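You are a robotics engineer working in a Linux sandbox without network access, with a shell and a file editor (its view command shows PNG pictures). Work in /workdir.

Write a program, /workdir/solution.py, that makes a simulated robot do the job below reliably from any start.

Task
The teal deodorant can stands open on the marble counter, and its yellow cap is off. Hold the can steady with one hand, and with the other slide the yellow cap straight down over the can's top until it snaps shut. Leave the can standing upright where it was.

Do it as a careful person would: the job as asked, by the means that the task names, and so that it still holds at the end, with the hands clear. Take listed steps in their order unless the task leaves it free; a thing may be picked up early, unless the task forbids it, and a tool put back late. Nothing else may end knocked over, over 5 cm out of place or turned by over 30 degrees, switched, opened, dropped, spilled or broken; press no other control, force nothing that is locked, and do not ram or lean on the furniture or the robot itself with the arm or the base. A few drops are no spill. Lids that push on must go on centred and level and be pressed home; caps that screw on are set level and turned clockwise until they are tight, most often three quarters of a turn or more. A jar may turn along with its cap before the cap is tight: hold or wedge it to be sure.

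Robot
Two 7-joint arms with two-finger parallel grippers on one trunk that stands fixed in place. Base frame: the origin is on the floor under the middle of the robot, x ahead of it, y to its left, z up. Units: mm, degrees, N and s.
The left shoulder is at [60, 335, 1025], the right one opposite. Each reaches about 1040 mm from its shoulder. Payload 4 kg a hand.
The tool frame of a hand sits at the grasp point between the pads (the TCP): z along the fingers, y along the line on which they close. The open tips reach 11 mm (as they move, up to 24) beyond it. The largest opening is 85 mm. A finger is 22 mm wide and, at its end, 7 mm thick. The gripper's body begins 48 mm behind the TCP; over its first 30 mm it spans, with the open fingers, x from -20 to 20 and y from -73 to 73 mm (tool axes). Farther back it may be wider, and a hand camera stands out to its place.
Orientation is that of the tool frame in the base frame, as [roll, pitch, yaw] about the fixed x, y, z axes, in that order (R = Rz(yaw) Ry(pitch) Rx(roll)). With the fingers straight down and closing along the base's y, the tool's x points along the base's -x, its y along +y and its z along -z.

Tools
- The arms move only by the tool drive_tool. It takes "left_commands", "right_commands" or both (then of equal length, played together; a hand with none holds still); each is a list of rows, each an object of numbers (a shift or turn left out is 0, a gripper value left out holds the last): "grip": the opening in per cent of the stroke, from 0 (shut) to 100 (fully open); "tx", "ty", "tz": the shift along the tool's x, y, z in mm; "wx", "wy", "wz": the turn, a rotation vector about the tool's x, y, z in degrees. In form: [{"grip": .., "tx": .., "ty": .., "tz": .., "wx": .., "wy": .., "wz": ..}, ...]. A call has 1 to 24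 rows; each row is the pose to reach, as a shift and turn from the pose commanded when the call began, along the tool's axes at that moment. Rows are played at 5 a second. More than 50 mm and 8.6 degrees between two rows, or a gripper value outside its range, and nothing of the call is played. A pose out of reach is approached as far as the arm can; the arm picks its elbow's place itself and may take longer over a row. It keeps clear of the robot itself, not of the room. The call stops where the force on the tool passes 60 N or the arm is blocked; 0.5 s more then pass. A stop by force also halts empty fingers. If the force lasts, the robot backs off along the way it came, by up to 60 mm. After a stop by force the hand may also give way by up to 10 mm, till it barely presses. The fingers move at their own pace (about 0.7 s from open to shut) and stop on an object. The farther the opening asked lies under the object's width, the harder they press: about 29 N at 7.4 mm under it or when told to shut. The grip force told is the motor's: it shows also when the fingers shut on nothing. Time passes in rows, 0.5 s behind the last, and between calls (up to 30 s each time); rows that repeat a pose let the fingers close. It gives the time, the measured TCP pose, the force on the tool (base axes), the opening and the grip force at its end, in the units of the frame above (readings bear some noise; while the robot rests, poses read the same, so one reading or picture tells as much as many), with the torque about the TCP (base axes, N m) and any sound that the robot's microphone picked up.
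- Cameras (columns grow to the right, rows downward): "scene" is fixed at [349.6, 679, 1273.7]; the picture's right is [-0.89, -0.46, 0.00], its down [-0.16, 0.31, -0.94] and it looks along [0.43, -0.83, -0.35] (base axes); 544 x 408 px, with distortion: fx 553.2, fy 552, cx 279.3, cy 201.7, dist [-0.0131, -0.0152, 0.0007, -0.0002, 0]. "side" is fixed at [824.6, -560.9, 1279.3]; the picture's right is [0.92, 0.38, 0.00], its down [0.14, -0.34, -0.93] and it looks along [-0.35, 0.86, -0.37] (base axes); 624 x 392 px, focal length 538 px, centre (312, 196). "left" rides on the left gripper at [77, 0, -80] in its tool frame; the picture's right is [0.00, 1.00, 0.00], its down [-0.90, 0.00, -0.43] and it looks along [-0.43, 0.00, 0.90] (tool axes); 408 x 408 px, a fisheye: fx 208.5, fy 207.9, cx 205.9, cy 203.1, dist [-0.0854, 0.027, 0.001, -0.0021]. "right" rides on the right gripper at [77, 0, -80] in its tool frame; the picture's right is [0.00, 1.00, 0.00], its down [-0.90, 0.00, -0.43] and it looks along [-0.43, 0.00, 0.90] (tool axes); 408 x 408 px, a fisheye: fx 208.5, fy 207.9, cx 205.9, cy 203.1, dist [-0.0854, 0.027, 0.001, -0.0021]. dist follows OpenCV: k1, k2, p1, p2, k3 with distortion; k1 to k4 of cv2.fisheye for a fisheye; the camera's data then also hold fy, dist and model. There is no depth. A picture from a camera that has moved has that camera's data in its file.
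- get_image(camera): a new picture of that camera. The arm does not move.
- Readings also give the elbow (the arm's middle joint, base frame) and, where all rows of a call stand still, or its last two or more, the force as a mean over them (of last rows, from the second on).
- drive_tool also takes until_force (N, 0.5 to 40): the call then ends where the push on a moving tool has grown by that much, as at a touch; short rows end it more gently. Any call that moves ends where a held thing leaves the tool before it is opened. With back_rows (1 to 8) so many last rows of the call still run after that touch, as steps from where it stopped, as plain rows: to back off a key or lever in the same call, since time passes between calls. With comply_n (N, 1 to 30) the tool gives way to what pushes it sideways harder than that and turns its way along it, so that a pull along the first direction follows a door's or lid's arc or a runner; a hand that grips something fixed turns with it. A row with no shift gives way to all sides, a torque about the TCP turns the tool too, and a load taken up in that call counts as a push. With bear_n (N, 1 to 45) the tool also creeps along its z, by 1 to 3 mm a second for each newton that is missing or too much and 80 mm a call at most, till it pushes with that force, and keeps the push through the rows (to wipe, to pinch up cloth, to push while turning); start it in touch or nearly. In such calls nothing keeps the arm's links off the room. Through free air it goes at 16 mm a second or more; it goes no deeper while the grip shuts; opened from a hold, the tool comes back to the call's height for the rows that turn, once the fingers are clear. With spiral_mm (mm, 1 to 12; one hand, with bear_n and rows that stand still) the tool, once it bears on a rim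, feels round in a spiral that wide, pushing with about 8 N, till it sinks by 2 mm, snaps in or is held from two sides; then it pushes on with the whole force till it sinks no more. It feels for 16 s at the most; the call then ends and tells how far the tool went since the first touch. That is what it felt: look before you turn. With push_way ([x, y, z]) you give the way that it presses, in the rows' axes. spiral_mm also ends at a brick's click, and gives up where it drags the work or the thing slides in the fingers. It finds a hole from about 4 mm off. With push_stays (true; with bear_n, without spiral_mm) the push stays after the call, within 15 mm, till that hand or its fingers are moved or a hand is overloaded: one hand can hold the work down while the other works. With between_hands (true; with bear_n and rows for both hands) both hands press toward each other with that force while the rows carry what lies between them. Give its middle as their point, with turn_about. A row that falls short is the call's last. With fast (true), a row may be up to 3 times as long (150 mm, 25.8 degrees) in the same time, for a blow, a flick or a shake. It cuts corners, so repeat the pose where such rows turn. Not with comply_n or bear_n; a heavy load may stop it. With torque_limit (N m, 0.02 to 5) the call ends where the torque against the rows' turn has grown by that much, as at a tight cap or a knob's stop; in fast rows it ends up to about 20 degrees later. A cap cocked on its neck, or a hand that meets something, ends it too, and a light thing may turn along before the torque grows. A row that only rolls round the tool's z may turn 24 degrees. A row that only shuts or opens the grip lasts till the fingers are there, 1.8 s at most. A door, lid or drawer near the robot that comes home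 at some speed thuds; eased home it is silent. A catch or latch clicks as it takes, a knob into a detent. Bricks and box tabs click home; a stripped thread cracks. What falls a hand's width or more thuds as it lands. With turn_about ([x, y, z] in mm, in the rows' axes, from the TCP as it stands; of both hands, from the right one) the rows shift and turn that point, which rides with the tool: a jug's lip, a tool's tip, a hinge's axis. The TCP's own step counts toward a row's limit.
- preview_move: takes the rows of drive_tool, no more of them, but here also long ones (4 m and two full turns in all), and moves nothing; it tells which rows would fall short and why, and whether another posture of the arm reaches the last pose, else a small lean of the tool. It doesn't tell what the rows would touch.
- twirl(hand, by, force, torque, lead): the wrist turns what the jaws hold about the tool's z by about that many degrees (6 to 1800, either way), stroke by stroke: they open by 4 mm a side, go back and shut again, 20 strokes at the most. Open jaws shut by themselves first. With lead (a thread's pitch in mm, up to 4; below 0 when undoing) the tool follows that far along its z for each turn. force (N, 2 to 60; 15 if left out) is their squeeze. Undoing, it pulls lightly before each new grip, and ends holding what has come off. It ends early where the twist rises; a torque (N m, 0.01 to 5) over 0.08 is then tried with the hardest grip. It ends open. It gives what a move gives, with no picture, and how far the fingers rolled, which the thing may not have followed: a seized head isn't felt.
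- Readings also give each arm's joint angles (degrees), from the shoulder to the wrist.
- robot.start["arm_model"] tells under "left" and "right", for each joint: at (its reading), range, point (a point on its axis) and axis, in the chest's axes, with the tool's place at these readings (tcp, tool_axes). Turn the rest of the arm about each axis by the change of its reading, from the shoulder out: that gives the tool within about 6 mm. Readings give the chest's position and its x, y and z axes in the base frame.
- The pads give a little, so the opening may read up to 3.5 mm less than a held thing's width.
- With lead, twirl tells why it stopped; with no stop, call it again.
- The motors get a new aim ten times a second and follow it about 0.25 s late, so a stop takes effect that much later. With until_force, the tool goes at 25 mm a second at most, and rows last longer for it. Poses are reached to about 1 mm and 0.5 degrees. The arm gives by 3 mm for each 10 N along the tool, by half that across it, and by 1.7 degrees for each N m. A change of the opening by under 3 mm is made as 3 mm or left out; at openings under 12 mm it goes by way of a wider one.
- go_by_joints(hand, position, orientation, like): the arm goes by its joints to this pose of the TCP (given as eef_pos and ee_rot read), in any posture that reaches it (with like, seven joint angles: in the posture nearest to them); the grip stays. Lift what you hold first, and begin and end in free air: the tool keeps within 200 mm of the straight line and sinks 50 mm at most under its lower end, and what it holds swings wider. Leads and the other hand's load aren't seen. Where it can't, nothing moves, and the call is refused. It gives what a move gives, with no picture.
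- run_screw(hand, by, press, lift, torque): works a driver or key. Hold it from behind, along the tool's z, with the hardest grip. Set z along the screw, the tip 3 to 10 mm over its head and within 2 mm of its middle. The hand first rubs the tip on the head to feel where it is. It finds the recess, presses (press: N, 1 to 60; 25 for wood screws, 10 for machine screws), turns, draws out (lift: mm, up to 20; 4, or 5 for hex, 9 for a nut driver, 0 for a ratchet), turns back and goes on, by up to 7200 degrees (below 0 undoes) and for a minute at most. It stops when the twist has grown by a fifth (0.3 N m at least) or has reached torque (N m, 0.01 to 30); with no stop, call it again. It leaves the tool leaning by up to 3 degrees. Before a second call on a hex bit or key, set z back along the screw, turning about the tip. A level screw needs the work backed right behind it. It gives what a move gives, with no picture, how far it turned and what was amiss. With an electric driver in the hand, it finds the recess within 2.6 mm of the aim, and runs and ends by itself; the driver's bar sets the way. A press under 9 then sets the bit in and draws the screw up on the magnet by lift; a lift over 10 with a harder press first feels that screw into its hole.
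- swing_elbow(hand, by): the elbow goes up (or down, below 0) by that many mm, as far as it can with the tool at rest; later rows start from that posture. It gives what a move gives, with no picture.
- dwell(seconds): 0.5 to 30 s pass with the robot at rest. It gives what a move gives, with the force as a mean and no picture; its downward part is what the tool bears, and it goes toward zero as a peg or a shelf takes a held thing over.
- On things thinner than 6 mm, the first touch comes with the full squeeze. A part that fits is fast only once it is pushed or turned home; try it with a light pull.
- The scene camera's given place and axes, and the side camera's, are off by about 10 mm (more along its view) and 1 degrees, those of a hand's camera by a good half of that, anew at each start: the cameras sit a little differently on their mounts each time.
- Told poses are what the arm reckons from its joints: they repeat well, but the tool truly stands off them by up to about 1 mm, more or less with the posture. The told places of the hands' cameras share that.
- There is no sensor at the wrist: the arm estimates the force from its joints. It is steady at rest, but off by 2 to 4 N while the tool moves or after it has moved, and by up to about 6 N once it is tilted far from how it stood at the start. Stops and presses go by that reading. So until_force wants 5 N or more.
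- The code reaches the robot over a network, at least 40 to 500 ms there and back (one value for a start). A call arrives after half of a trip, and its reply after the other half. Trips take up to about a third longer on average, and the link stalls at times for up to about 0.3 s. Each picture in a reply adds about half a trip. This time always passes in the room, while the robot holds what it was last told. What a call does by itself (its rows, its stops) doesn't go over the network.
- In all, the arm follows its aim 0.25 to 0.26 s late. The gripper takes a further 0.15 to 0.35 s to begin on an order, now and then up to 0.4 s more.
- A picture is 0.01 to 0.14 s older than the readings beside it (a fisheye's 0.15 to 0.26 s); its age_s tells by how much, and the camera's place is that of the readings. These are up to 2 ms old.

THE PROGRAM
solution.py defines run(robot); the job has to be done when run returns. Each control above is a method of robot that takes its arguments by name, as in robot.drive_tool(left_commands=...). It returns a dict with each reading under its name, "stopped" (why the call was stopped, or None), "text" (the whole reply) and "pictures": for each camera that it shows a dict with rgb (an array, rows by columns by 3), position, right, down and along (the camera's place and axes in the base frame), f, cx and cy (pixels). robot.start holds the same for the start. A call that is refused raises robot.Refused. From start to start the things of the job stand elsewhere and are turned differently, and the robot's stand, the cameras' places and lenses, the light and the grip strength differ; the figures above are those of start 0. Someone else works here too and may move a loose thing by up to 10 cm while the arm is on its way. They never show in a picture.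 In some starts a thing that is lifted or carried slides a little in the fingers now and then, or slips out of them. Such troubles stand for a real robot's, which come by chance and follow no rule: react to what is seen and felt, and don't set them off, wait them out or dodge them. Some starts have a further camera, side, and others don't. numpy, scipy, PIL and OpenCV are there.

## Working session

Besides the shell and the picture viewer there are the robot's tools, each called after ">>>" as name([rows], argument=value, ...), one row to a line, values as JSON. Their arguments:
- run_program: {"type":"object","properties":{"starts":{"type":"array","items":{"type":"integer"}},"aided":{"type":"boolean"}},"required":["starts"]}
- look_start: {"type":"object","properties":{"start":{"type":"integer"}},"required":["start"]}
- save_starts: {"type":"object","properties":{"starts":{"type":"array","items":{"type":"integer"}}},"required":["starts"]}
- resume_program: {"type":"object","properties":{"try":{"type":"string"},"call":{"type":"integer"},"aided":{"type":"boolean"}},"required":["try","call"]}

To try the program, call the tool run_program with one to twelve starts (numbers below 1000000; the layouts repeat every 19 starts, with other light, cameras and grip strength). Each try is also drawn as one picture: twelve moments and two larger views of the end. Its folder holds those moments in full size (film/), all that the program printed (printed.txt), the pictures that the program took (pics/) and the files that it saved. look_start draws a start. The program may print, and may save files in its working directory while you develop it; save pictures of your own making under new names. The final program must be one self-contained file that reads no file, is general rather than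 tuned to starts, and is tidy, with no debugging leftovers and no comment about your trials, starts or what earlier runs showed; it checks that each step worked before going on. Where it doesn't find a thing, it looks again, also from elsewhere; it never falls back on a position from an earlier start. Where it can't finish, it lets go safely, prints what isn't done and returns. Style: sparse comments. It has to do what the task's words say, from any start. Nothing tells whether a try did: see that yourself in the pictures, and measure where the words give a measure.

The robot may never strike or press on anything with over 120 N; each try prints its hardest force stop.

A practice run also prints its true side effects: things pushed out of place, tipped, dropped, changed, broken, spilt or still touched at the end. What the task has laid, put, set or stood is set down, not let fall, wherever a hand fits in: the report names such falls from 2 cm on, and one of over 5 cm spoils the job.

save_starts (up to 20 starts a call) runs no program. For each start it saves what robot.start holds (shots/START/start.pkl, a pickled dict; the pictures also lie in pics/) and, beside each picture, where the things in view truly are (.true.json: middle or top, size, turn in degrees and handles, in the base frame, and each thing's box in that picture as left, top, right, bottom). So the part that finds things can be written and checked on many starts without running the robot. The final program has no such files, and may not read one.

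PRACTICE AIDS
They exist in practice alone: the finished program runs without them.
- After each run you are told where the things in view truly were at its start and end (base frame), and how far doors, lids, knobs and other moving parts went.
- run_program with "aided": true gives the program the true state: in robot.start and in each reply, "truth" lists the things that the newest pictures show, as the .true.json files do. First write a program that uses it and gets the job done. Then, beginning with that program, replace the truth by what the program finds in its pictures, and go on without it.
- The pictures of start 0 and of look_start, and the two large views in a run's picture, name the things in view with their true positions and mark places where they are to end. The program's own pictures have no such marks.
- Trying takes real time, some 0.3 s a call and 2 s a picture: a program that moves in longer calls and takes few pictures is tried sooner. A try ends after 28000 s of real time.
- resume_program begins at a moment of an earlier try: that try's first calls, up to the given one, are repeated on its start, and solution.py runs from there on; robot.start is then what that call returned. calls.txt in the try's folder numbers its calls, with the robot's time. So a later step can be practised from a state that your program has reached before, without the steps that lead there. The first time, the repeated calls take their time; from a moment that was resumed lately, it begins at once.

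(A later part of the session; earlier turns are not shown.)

```bash
cd /workdir; mkdir -p dev; cat > dev/mont.py <<'E'
import pickle, numpy as np, cv2, sys
def mont(ids, out):
    rows=[]
    for i in ids:
        s=pickle.load(open(f'shots/{i}/start.pkl','rb'))
        ims=[]
        for c in ['scene','side','left','right']:
            if c in s['pictures']: im=s['pictures'][c]['rgb'][...,::-1].copy()
            else: im=np.zeros((392,624,3),np.uint8)
            o=np.zeros((408,im.shape[1],3),np.uint8); o[:im.shape[0]]=im
            cv2.putText(o,f'{i} {c}',(5,15),0,0.5,(0,255,255),1)
            ims.append(o)
        rows.append(np.hstack(ims))
    cv2.imwrite(out,np.vstack(rows))
if __name__=='__main__':
    for k in range(0,19,3): mont(range(k,min(k+3,19)),f'dev/m{k}.png')
E
python3 dev/mont.py
```

```text
(no output)
```

View /workdir/dev/m0.png

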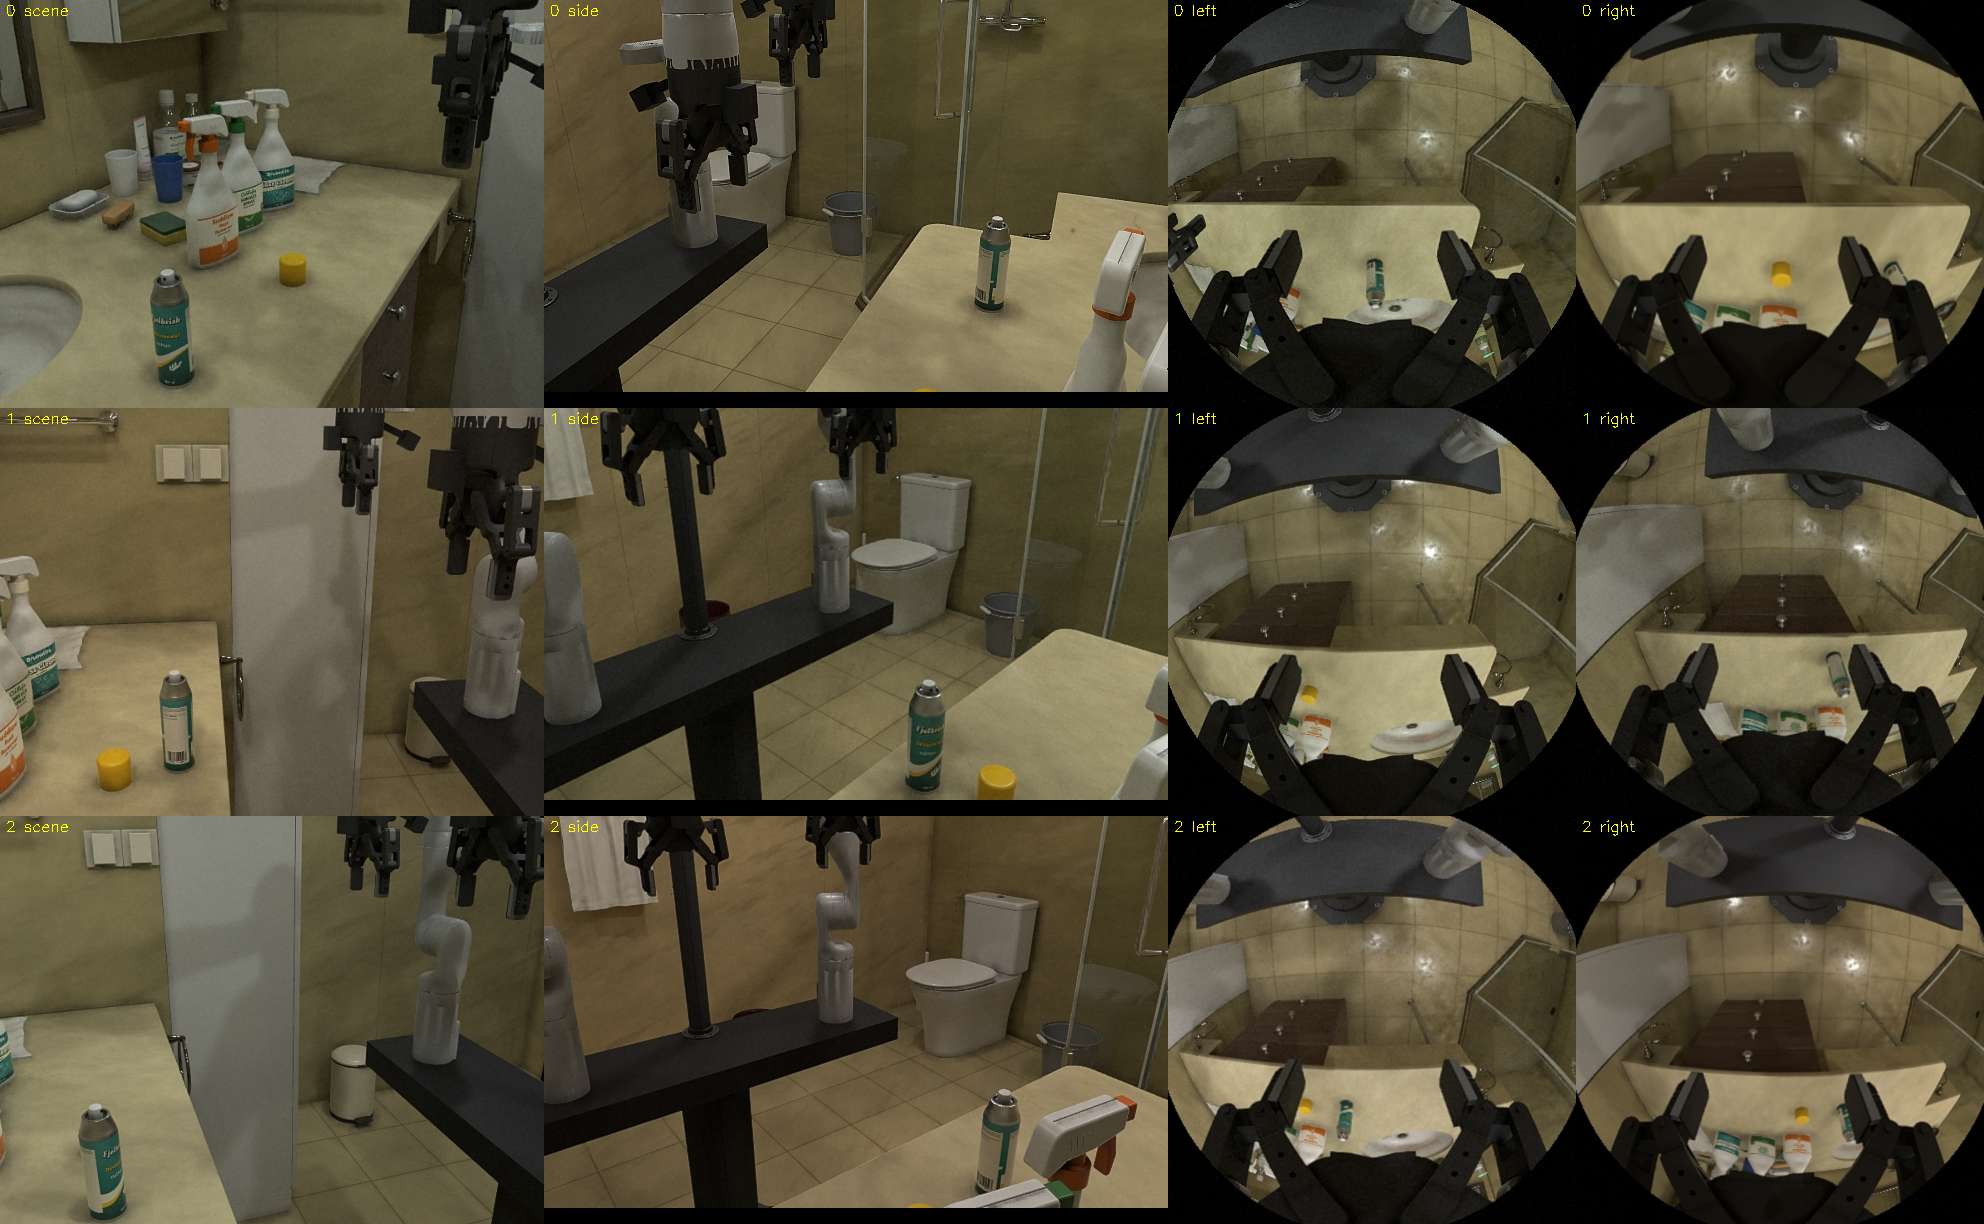

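View /workdir/dev/m3.png

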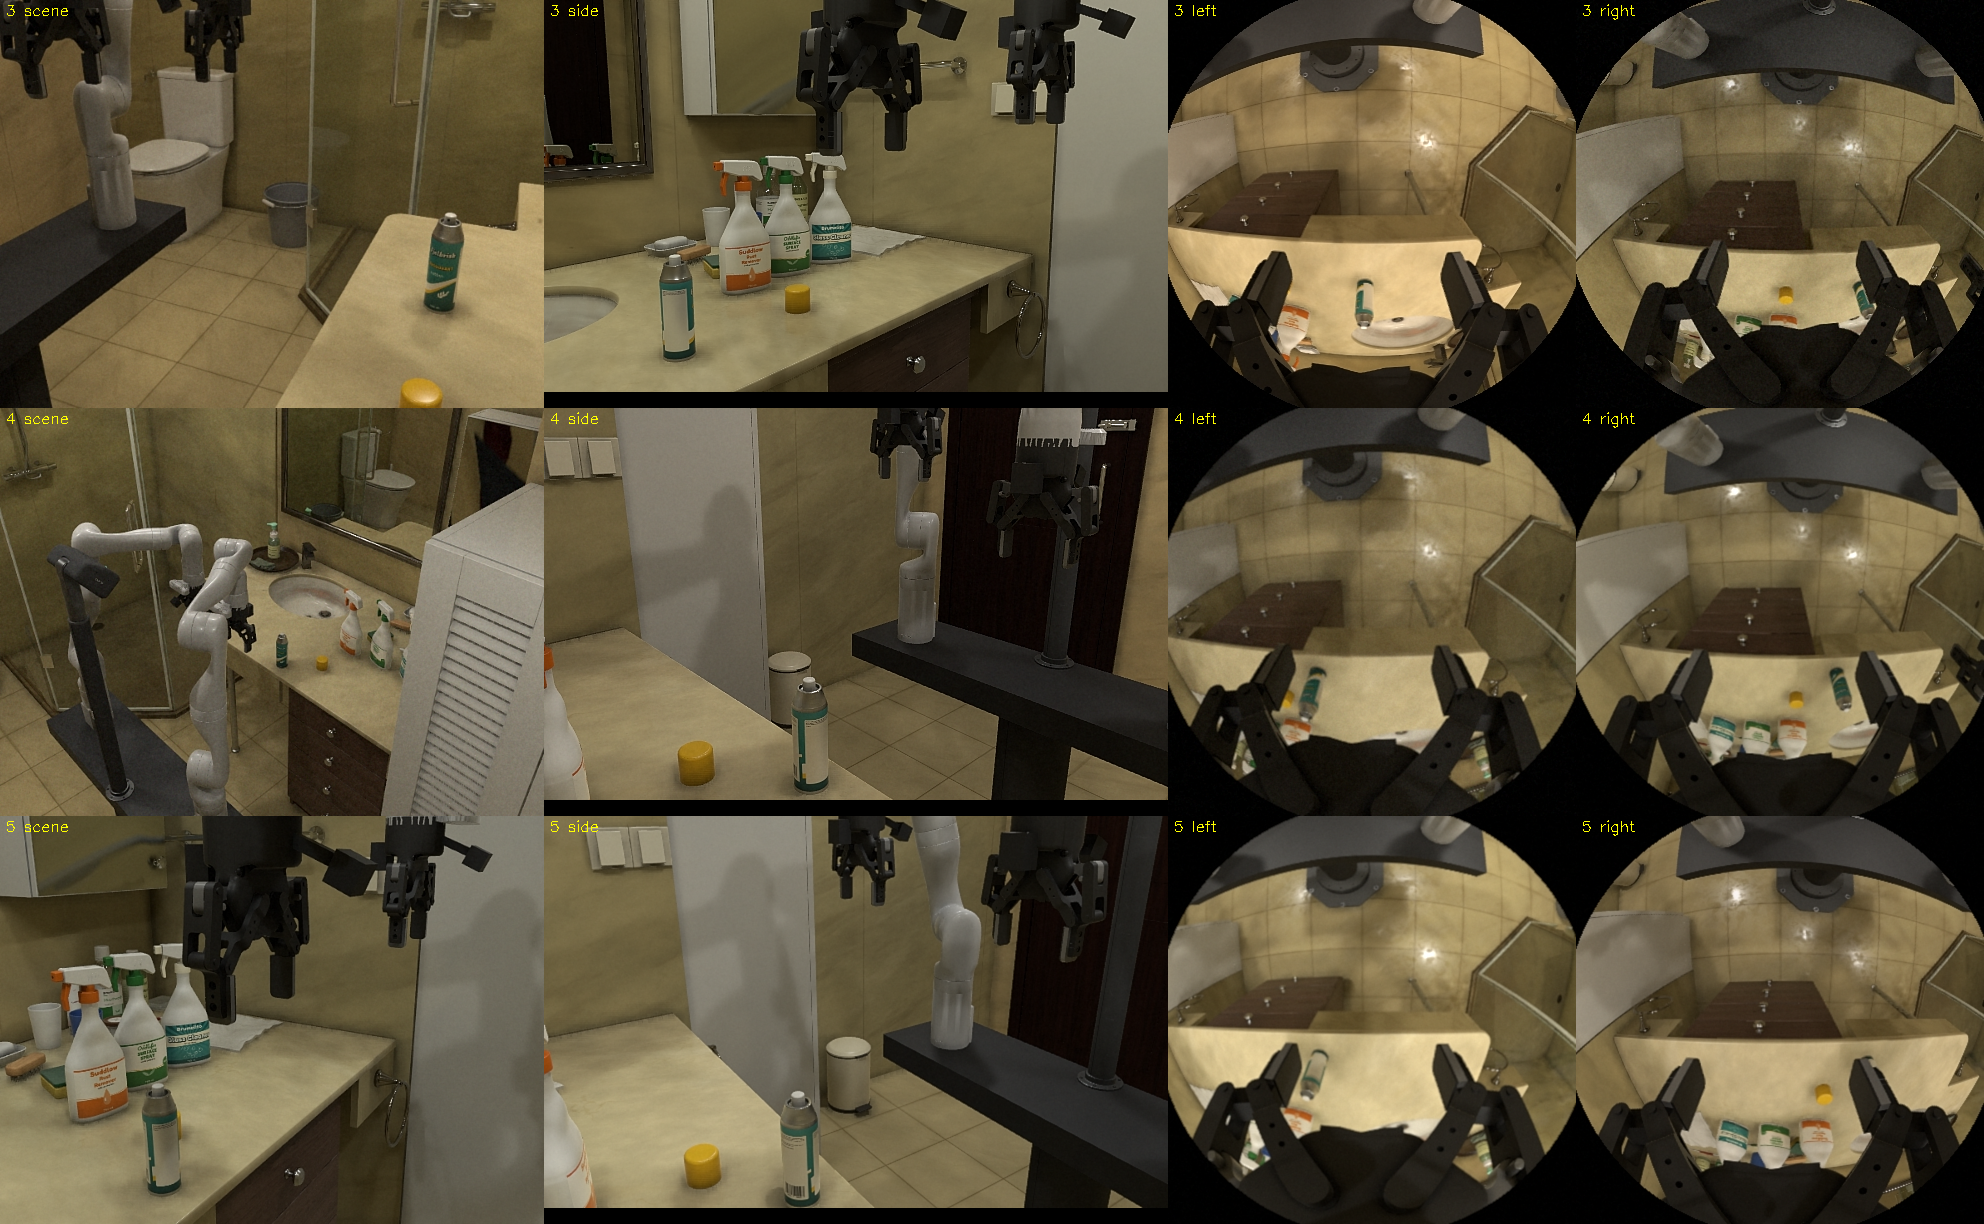

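```bash
cd /workdir; cat > dev/mont2.py <<'E'
import pickle, numpy as np, cv2, sys
ims=[]
for i in range(19):
    s=pickle.load(open(f'shots/{i}/start.pkl','rb'))
    for c in ['left','right']:
        o=s['pictures'][c]['rgb'][180:380,:,::-1].copy()
        cv2.putText(o,f'{i} {c}',(5,15),0,0.5,(0,255,255),1)
        ims.append(o)
while len(ims)%4: ims.append(np.zeros_like(ims[0]))
cv2.imwrite('dev/mh.png',np.vstack([np.hstack(ims[k:k+4]) for k in range(12,len(ims),4)]))
ims=[]
for i in range(6,19):
    s=pickle.load(open(f'shots/{i}/start.pkl','rb'))
    o=s['pictures']['scene']['rgb'][...,::-1].copy()
    cv2.putText(o,f'{i}',(5,15),0,0.5,(0,255,255),1)
    ims.append(cv2.resize(o,None,fx=.75,fy=.75,interpolation=cv2.INTER_AREA))
while len(ims)%4: ims.append(np.zeros_like(ims[0]))
cv2.imwrite('dev/ms.png',np.vstack([np.hstack(ims[k:k+4]) for k in range(0,len(ims),4)]))
E
python3 dev/mont2.py
```

```text
(no output)
```

View /workdir/dev/mh.png

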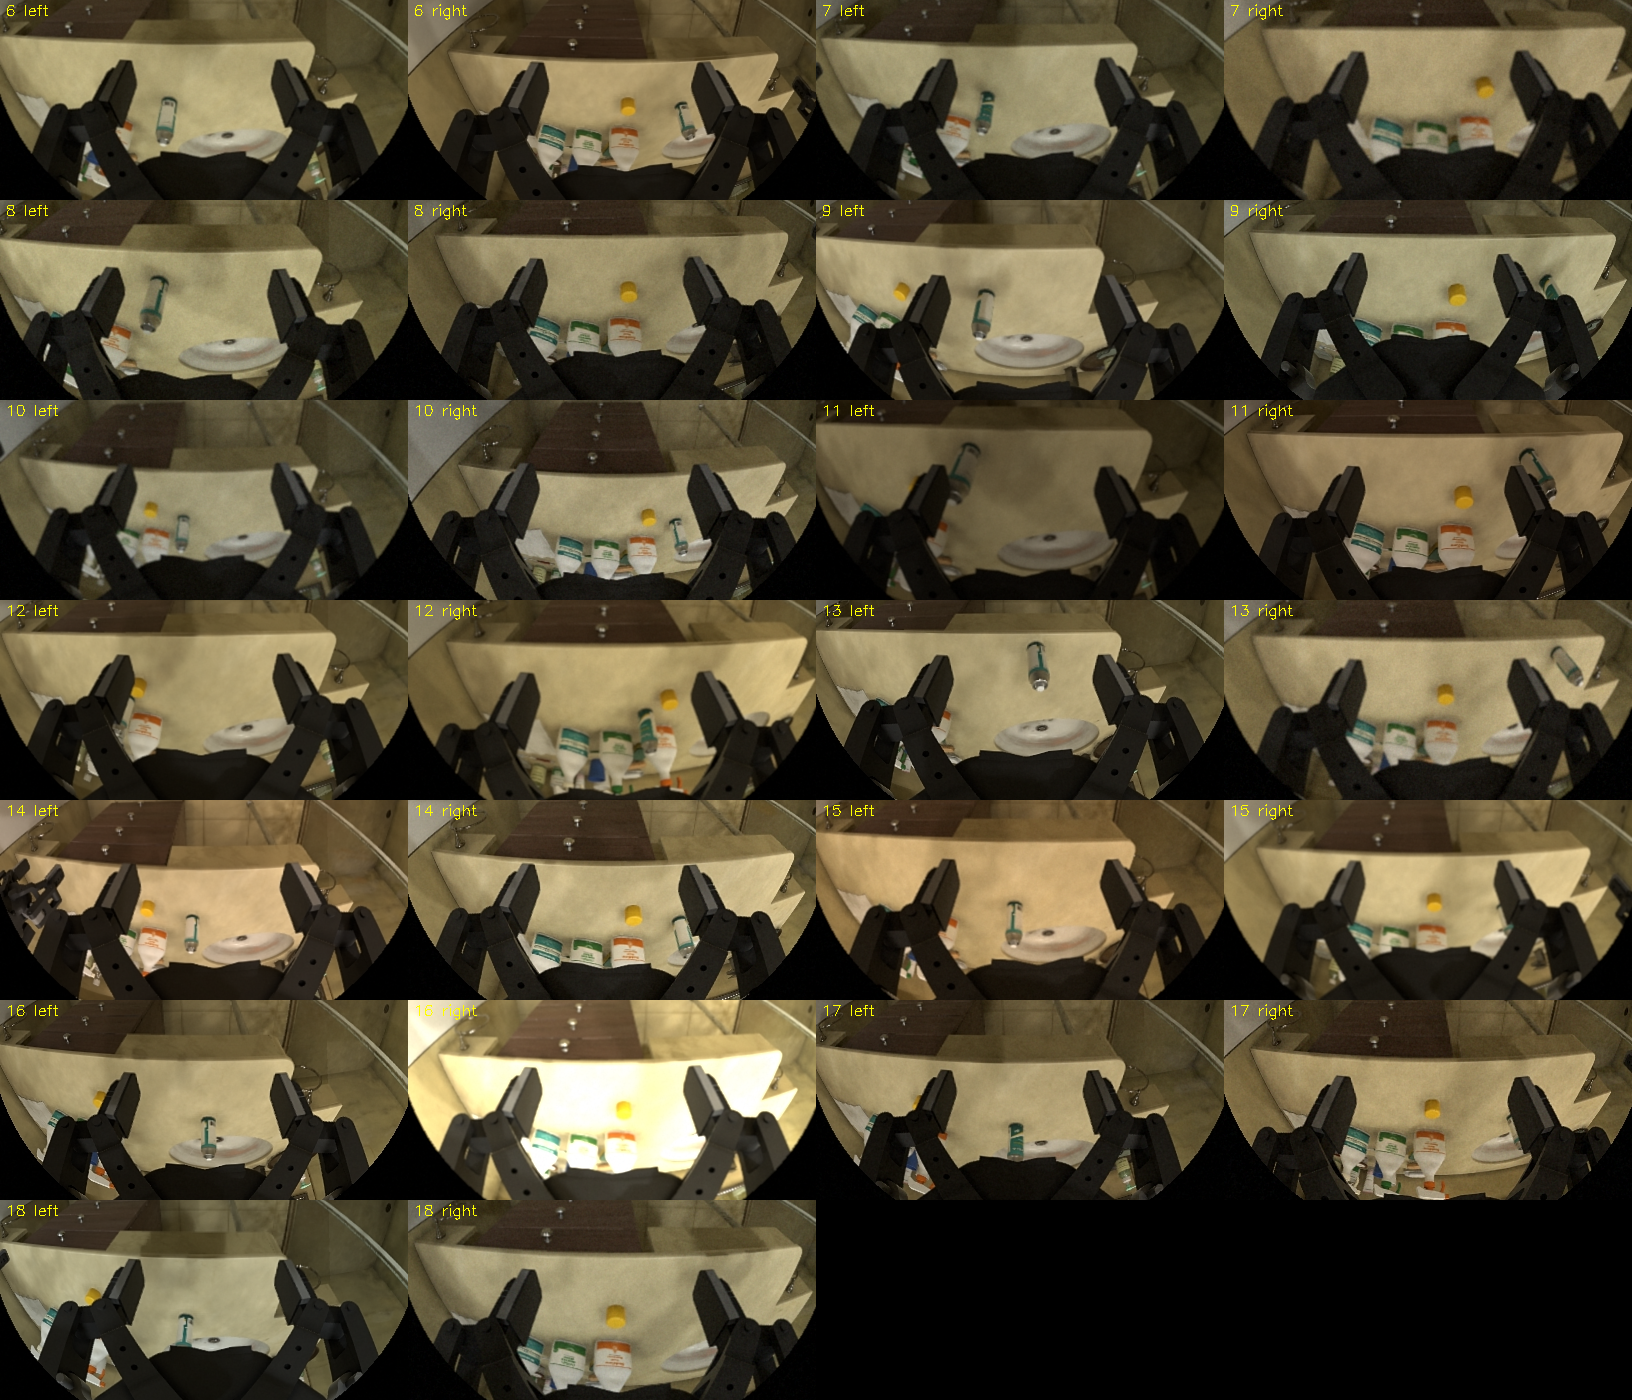

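View /workdir/dev/ms.png

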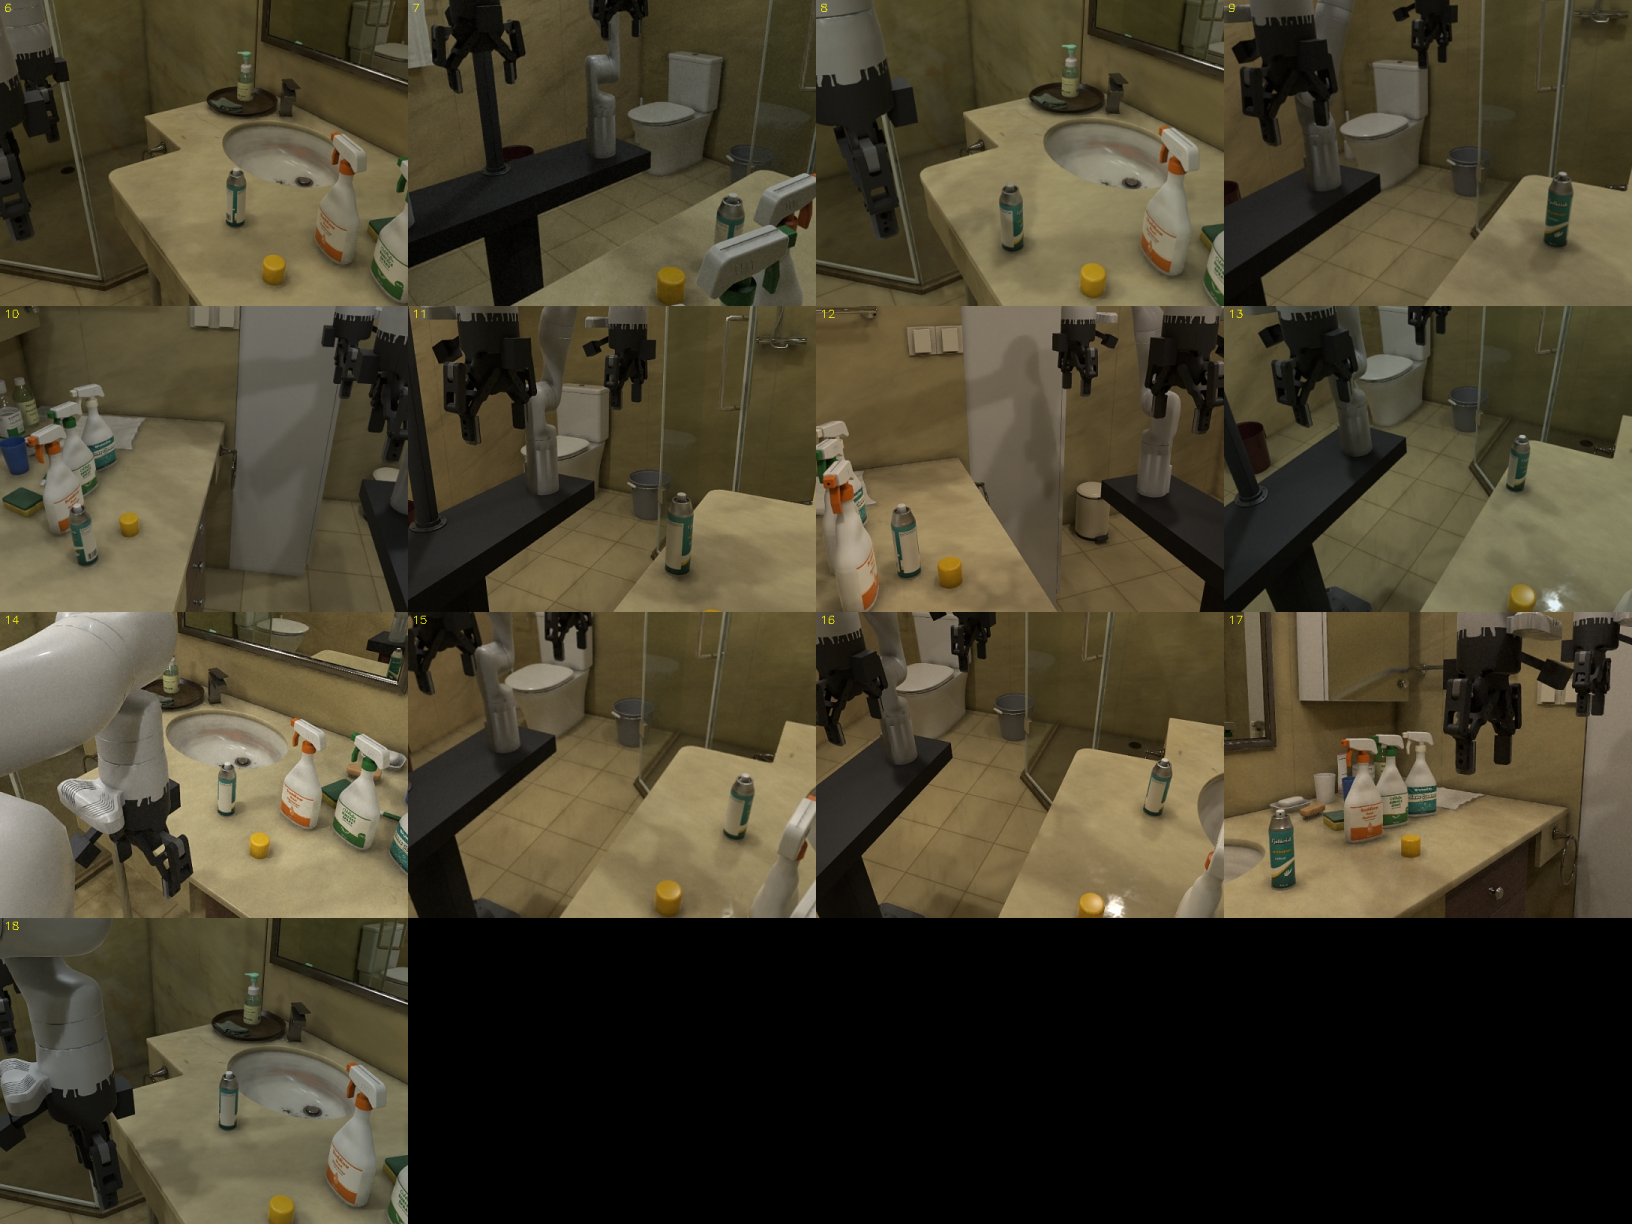

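```bash
cd /workdir; cat > dev/lib0.py <<'E'
import numpy as np, pickle, time
from scipy.spatial.transform import Rotation as Rot

def frame(az, dip, roll=0.0):
    """tool axes: z points at azimuth az, dip below level; roll 0 = camera on top"""
    base = np.array([[0,0,1],[0,-1,0],[1,0,0]],float)
    return Rot.from_euler('z',az,degrees=True).as_matrix() @ Rot.from_euler('y',dip,degrees=True).as_matrix() @ base @ Rot.from_euler('z',roll,degrees=True).as_matrix()

class Rig:
    def __init__(s, robot):
        s.r=robot; s.st=robot.start; s.log=[]
    def pose(s,h):
        return np.array(s.st[h+'_eef_pos'],float), Rot.from_euler('xyz',s.st[h+'_ee_rot'],degrees=True).as_matrix()
    def call(s,name,tag='',**k):
        t=time.time()
        r=getattr(s.r,name)(**k)
        if 'left_eef_pos' in r: s.st=r
        d={a:b for a,b in r.items()}
        d['tag']=tag; d['call']=name
        s.log.append(d)
        print(len(s.log)-1,name,tag,'%.1fs'%(time.time()-t),'clock',r.get('clock'),'stopped',r.get('stopped'),list(r.get('pictures',{}).keys()))
        return r
    def show(s,h):
        print('   ',h,*[s.st[h+k] for k in ('_eef_pos','_ee_rot','_contact_force','_finger_gap','_grip_force','_joint angles','_elbow')])
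    def rows(s,h,p,R,step=40,grip=None,n=None):
        p0,R0=s.pose(h)
        d=R0.T@(np.array(p)-p0); w=Rot.from_matrix(R0.T@R).as_rotvec(degrees=True)
        n=n or max(1,int(np.ceil(max(np.linalg.norm(d)/step,np.linalg.norm(w)/8))))
        out=[]
        for i in range(1,n+1):
            f=i/n
            row=dict(zip(('tx','ty','tz','wx','wy','wz'),map(float,np.r_[d*f,w*f])))
            if grip is not None: row['grip']=grip
            out.append(row)
        return out
    def move(s,h,p,R=None,tag='',step=40,grip=None,**k):
        if R is None: R=s.pose(h)[1]
        r=s.call('drive_tool',tag,**{h+'_commands':s.rows(h,p,R,step,grip)},**k)
        s.show(h); return r
    def grip(s,h,g,tag='',n=4):
        r=s.call('drive_tool',tag,**{h+'_commands':[{'grip':g}]*n}); s.show(h); return r
    def joints(s,h,p,R,like=None,tag=''):
        k={} if like is None else {'like':like}
        r=s.call('go_by_joints',tag,hand=h,position=[float(v) for v in p],orientation=[float(v) for v in Rot.from_matrix(R).as_euler('xyz',degrees=True)],**k)
        s.show(h); return r
    def pic(s,c,tag=''):
        return s.call('get_image',tag,camera=c)
    def save(s):
        pickle.dump(s.log,open('log.pkl','wb'))
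E
cat > dev/e1.py <<'E'
def run(robot):
    g=Rig(robot)
    try:
        g.joints('left',[480,330,1080],frame(-20,40),tag='L survey')
        print(g.st['text'])
        g.joints('right',[480,-250,1080],frame(20,40),tag='R survey')
        r=g.pic('left'); print(r.keys()); print(r['text'])
        g.pic('right')
        can=np.array([733,214,800.]); cap=np.array([710,-80,800.])
        RL=frame(-55,5); RR=frame(25,25)
        r=g.call('preview_move',left_commands=g.rows('left',can+[0,0,160]-RL[:,2]*150,RL)); print(r['text'])
        g.move('left',can+[0,0,160]-RL[:,2]*150,RL)
        print(g.st['text'])
        g.move('left',can+[0,0,60]-RL[:,2]*100,RL)
        g.pic('left')
        g.move('right',cap+[0,0,130]-RR[:,2]*100,RR)
        g.move('right',cap+[0,0,40]-RR[:,2]*80,RR)
        g.pic('right'); g.pic('scene'); g.pic('side')
    finally:
        g.save()
E
cat dev/lib0.py dev/e1.py > solution.py
```

```text
(no output)
```

>>> run_program(starts=[0], aided=true)

```text
start 0: the program ran to its end; ended at 23 s after 13 calls; force stops 0; side effects: none; picture: runs/002_start0/film.png
truly, at the start (base frame, mm): deodorant can middle [733.0, 214.0, 877.0], turned -165.0 degrees; lid middle [710.0, -80.0, 821.0], turned -90.0 degrees; rust remover trigger middle [883.0, -49.0, 1025.0], turned to -0.0 degrees (shut 0.0, open 20.0)
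truly, at the end (base frame, mm): deodorant can middle [733.0, 214.0, 877.0], turned -165.0 degrees; lid middle [710.0, -80.0, 821.0], turned -90.0 degrees; rust remover middle [875.0, -85.0, 935.0], turned -102.0 degrees; surface cleaner middle [900.0, -220.0, 935.0], turned -108.0 degrees; rust remover trigger middle [883.0, -49.0, 1025.0], turned to -0.0 degrees (shut 0.0, open 20.0); surface cleaner trigger middle [911.0, -185.0, 1025.0], turned to -0.0 degrees (shut 0.0, open 20.0); glass cleaner middle [900.0, -360.0, 935.0], turned -122.0 degrees; sponge middle [1020.0, -130.0, 816.0]; glass cleaner trigger middle [919.0, -329.0, 1025.0], turned to -0.0 degrees (shut 0.0, open 20.0); toothbrush middle [1040.0, -320.0, 808.0], turned -82.0 degrees
truly, parts that move: rust remover trigger turns from 0 (shut) to 20 (open) degrees: -0 at the start, -0 to -0 on the way, -0 at the end; surface cleaner trigger turns from 0 (shut) to 20 (open) degrees: -0 at the start, -0 to -0 on the way, -0 at the end; glass cleaner trigger turns from 0 (shut) to 20 (open) degrees: -0 at the start, -0 to -0 on the way, -0 at the end; left towel ring turns from 0 (shut) to 90 (open) degrees: 0 at the start, 0 to 0 on the way, 0 at the end; top drawer unit drawer slides from 0 (shut) to 333 (open) mm: 0 at the start, 0 to 0 on the way, 0 at the end; second drawer unit drawer slides from 0 (shut) to 333 (open) mm: 0 at the start, 0 to 0 on the way, 0 at the end
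, 0.8]
right_ft_torque: [0.08, 0.08, -0.01]
right_finger_gap: 85.1
right_grip_force: 0.0
right_joint angles: [16.9, 22.6, -23.1, 76.4, 8.8, 82.7, 140.6]
right_elbow: [214.1, -288.9, 1414.0]
chest position: [0.0, 0.1, 1024.7]
chest axes: [[1.0, 0.0, 0.0], [0.0, 1.0, 0.0], [0.0, 0.0, 1.0]]
1 go_by_joints R survey 5.0s clock 8.9 stopped None []
    right [479.8, -250.7, 1080.3] [179.9, -50.2, 20.0] [-1.6, -0.3, -1.0] 85.1 0.1 [-13.1, -10.0, -10.1, 130.7, -60.7, 21.6, 72.8] [-14.0, -318.3, 1438.8]
2 get_image  1.8s clock None stopped None ['left']
dict_keys(['stopped', 'text', 'taken', 'truth', 'pictures'])
taken
3 get_image  1.3s clock None stopped None ['right']
4 preview_move  0.7s clock None stopped None []
every row is in reach
5 drive_tool  3.2s clock 13.7 stopped None []
    left [646.9, 336.4, 973.3] [-175.4, -84.9, -59.7] [-5.3, -0.3, 0.7] 85.1 0.0 [-32.9, 53.1, -0.8, 98.6, -89.4, 83.8, 152.0] [340.1, 516.9, 1276.9]
clock: 13.7
left_eef_pos: [646.9, 336.4, 973.3]
left_ee_rot: [-175.4, -84.9, -59.7]
left_contact_force: [-5.3, -0.3, 0.7]
left_ft_torque: [-0.1, -0.29, 0.27]
left_finger_gap: 85.1
left_grip_force: 0.0
left_joint angles: [-32.9, 53.1, -0.8, 98.6, -89.4, 83.8, 152.0]
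left_elbow: [340.1, 516.9, 1276.9]
right_eef_pos: [480.0, -250.5, 1080.3]
right_ee_rot: [179.8, -50.2, 20.1]
right_contact_force: [1.0, -1.0, -1.4]
right_ft_torque: [0.19, 0.23, 0.26]
right_finger_gap: 85.1
right_grip_force: 0.1
right_joint angles: [-13.1, -10.0, -10.1, 130.6, -60.6, 21.5, 72.8]
right_elbow: [-14.2, -319.1, 1439.0]
left joints allow a turn about the tool's z of: [20.0, -320.0]
chest position: [0.0, 0.1, 1024.7]
chest axes: [[1.0, 0.0, 0.0], [0.0, 1.0, 0.0], [0.0, 0.0, 1.0]]
6 drive_tool  1.8s clock 15.3 stopped None []
    left [675.1, 295.6, 868.3] [-179.8, -85.0, -55.3] [-5.3, 0.3, 0.7] 85.1 0.0 [-28.6, 66.7, -3.2, 94.1, -94.6, 80.0, 161.1] [395.8, 519.8, 1192.1]
7 get_image  1.5s clock None stopped None ['left']
8 drive_tool  4.2s clock 19.7 stopped None []
    right [627.1, -117.0, 970.9] [-180.0, -64.7, 25.0] [0.1, -2.3, -2.0] 85.1 0.0 [41.0, 31.8, 32.8, 128.8, -154.8, 47.4, 152.2] [234.0, -187.1, 1381.0]
9 drive_tool  1.8s clock 21.2 stopped None []
    right [645.0, -111.5, 874.6] [-179.8, -65.2, 24.9] [-0.2, -1.3, -3.7] 85.1 0.1 [41.2, 50.9, 34.3, 127.2, -161.5, 63.8, 150.1] [311.1, -118.1, 1287.9]
10 get_image  1.5s clock None stopped None ['right']
11 get_image  1.1s clock None stopped None ['scene']
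12 get_image  1.4s clock None stopped None ['side']
```

```bash
cd /workdir; ls runs/002_start0 runs/002_start0/pics runs/002_start0/film; head -5 runs/002_start0/printed.txt; cat runs/002_start0/calls.txt | cut -c1-200 | head -5; cat > dev/show.py <<'E'
import sys, pickle, cv2, numpy as np
def grid(ims, out, cols=2, sc=1):
    ims=[cv2.resize(i,None,fx=sc,fy=sc,interpolation=cv2.INTER_CUBIC) if sc!=1 else i for i in ims]
    H=max(i.shape[0] for i in ims); W=max(i.shape[1] for i in ims)
    while len(ims)%cols: ims.append(np.zeros((H,W,3),np.uint8))
    ims=[np.pad(i,((0,H-i.shape[0]),(0,W-i.shape[1]),(0,0))) for i in ims]
    cv2.imwrite(out,np.vstack([np.hstack(ims[k:k+cols]) for k in range(0,len(ims),cols)]))
if __name__=='__main__':
    import glob
    d=sys.argv[1]; cols=int(sys.argv[2]); sc=float(sys.argv[3])
    fs=sorted(glob.glob(d+'/pics/*.png'))
    if len(sys.argv)>4: fs=[fs[int(k)] for k in sys.argv[4:]]
    ims=[]
    for f in fs:
        im=cv2.imread(f); cv2.putText(im,f.split('/')[-1][:-4],(5,15),0,0.45,(0,255,255),1); ims.append(im)
    grid(ims,'dev/v.png',cols,sc)
E
python3 dev/show.py runs/002_start0 3 1.2
```

```text
runs/002_start0:
calls.txt
film
film.png
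log.pkl
pics
printed.txt
solution.py

runs/002_start0/film:
00_0s.png
01_0s.png
02_9s.png
03_9s.png
04_15s.png
05_15s.png
06_21s.png
07_21s.png
08_22s.png
09_22s.png
10_23s.png
11_23s.png

runs/002_start0/pics:
000_left.json
000_left.png
000_right.json
000_right.png
000_scene.json
000_scene.png
000_side.json
000_side.png
004_left.json
004_left.png
005_right.json
005_right.png
010_left.json
010_left.png
014_right.json
014_right.png
015_scene.json
015_scene.png
016_side.json
016_side.png
0 go_by_joints L survey 4.6s clock 4.3 stopped None []
    left [480.4, 330.0, 1080.0] [179.5, -50.1, -19.5] [-2.1, -2.8, 0.5] 85.1 0.1 [-21.7, -7.5, 0.9, 128.9, -63.8, 35.4, 89.2] [7.2, 315.1, 1442.0]
clock: 4.3
left_eef_pos: [480.4, 330.0, 1080.0]
left_ee_rot: [179.5, -50.1, -19.5]
1 4.3 s go_by_joints
2 8.9 s go_by_joints
3 9.4 s get_image
4 10.1 s get_image
5 10.8 s preview_move
```

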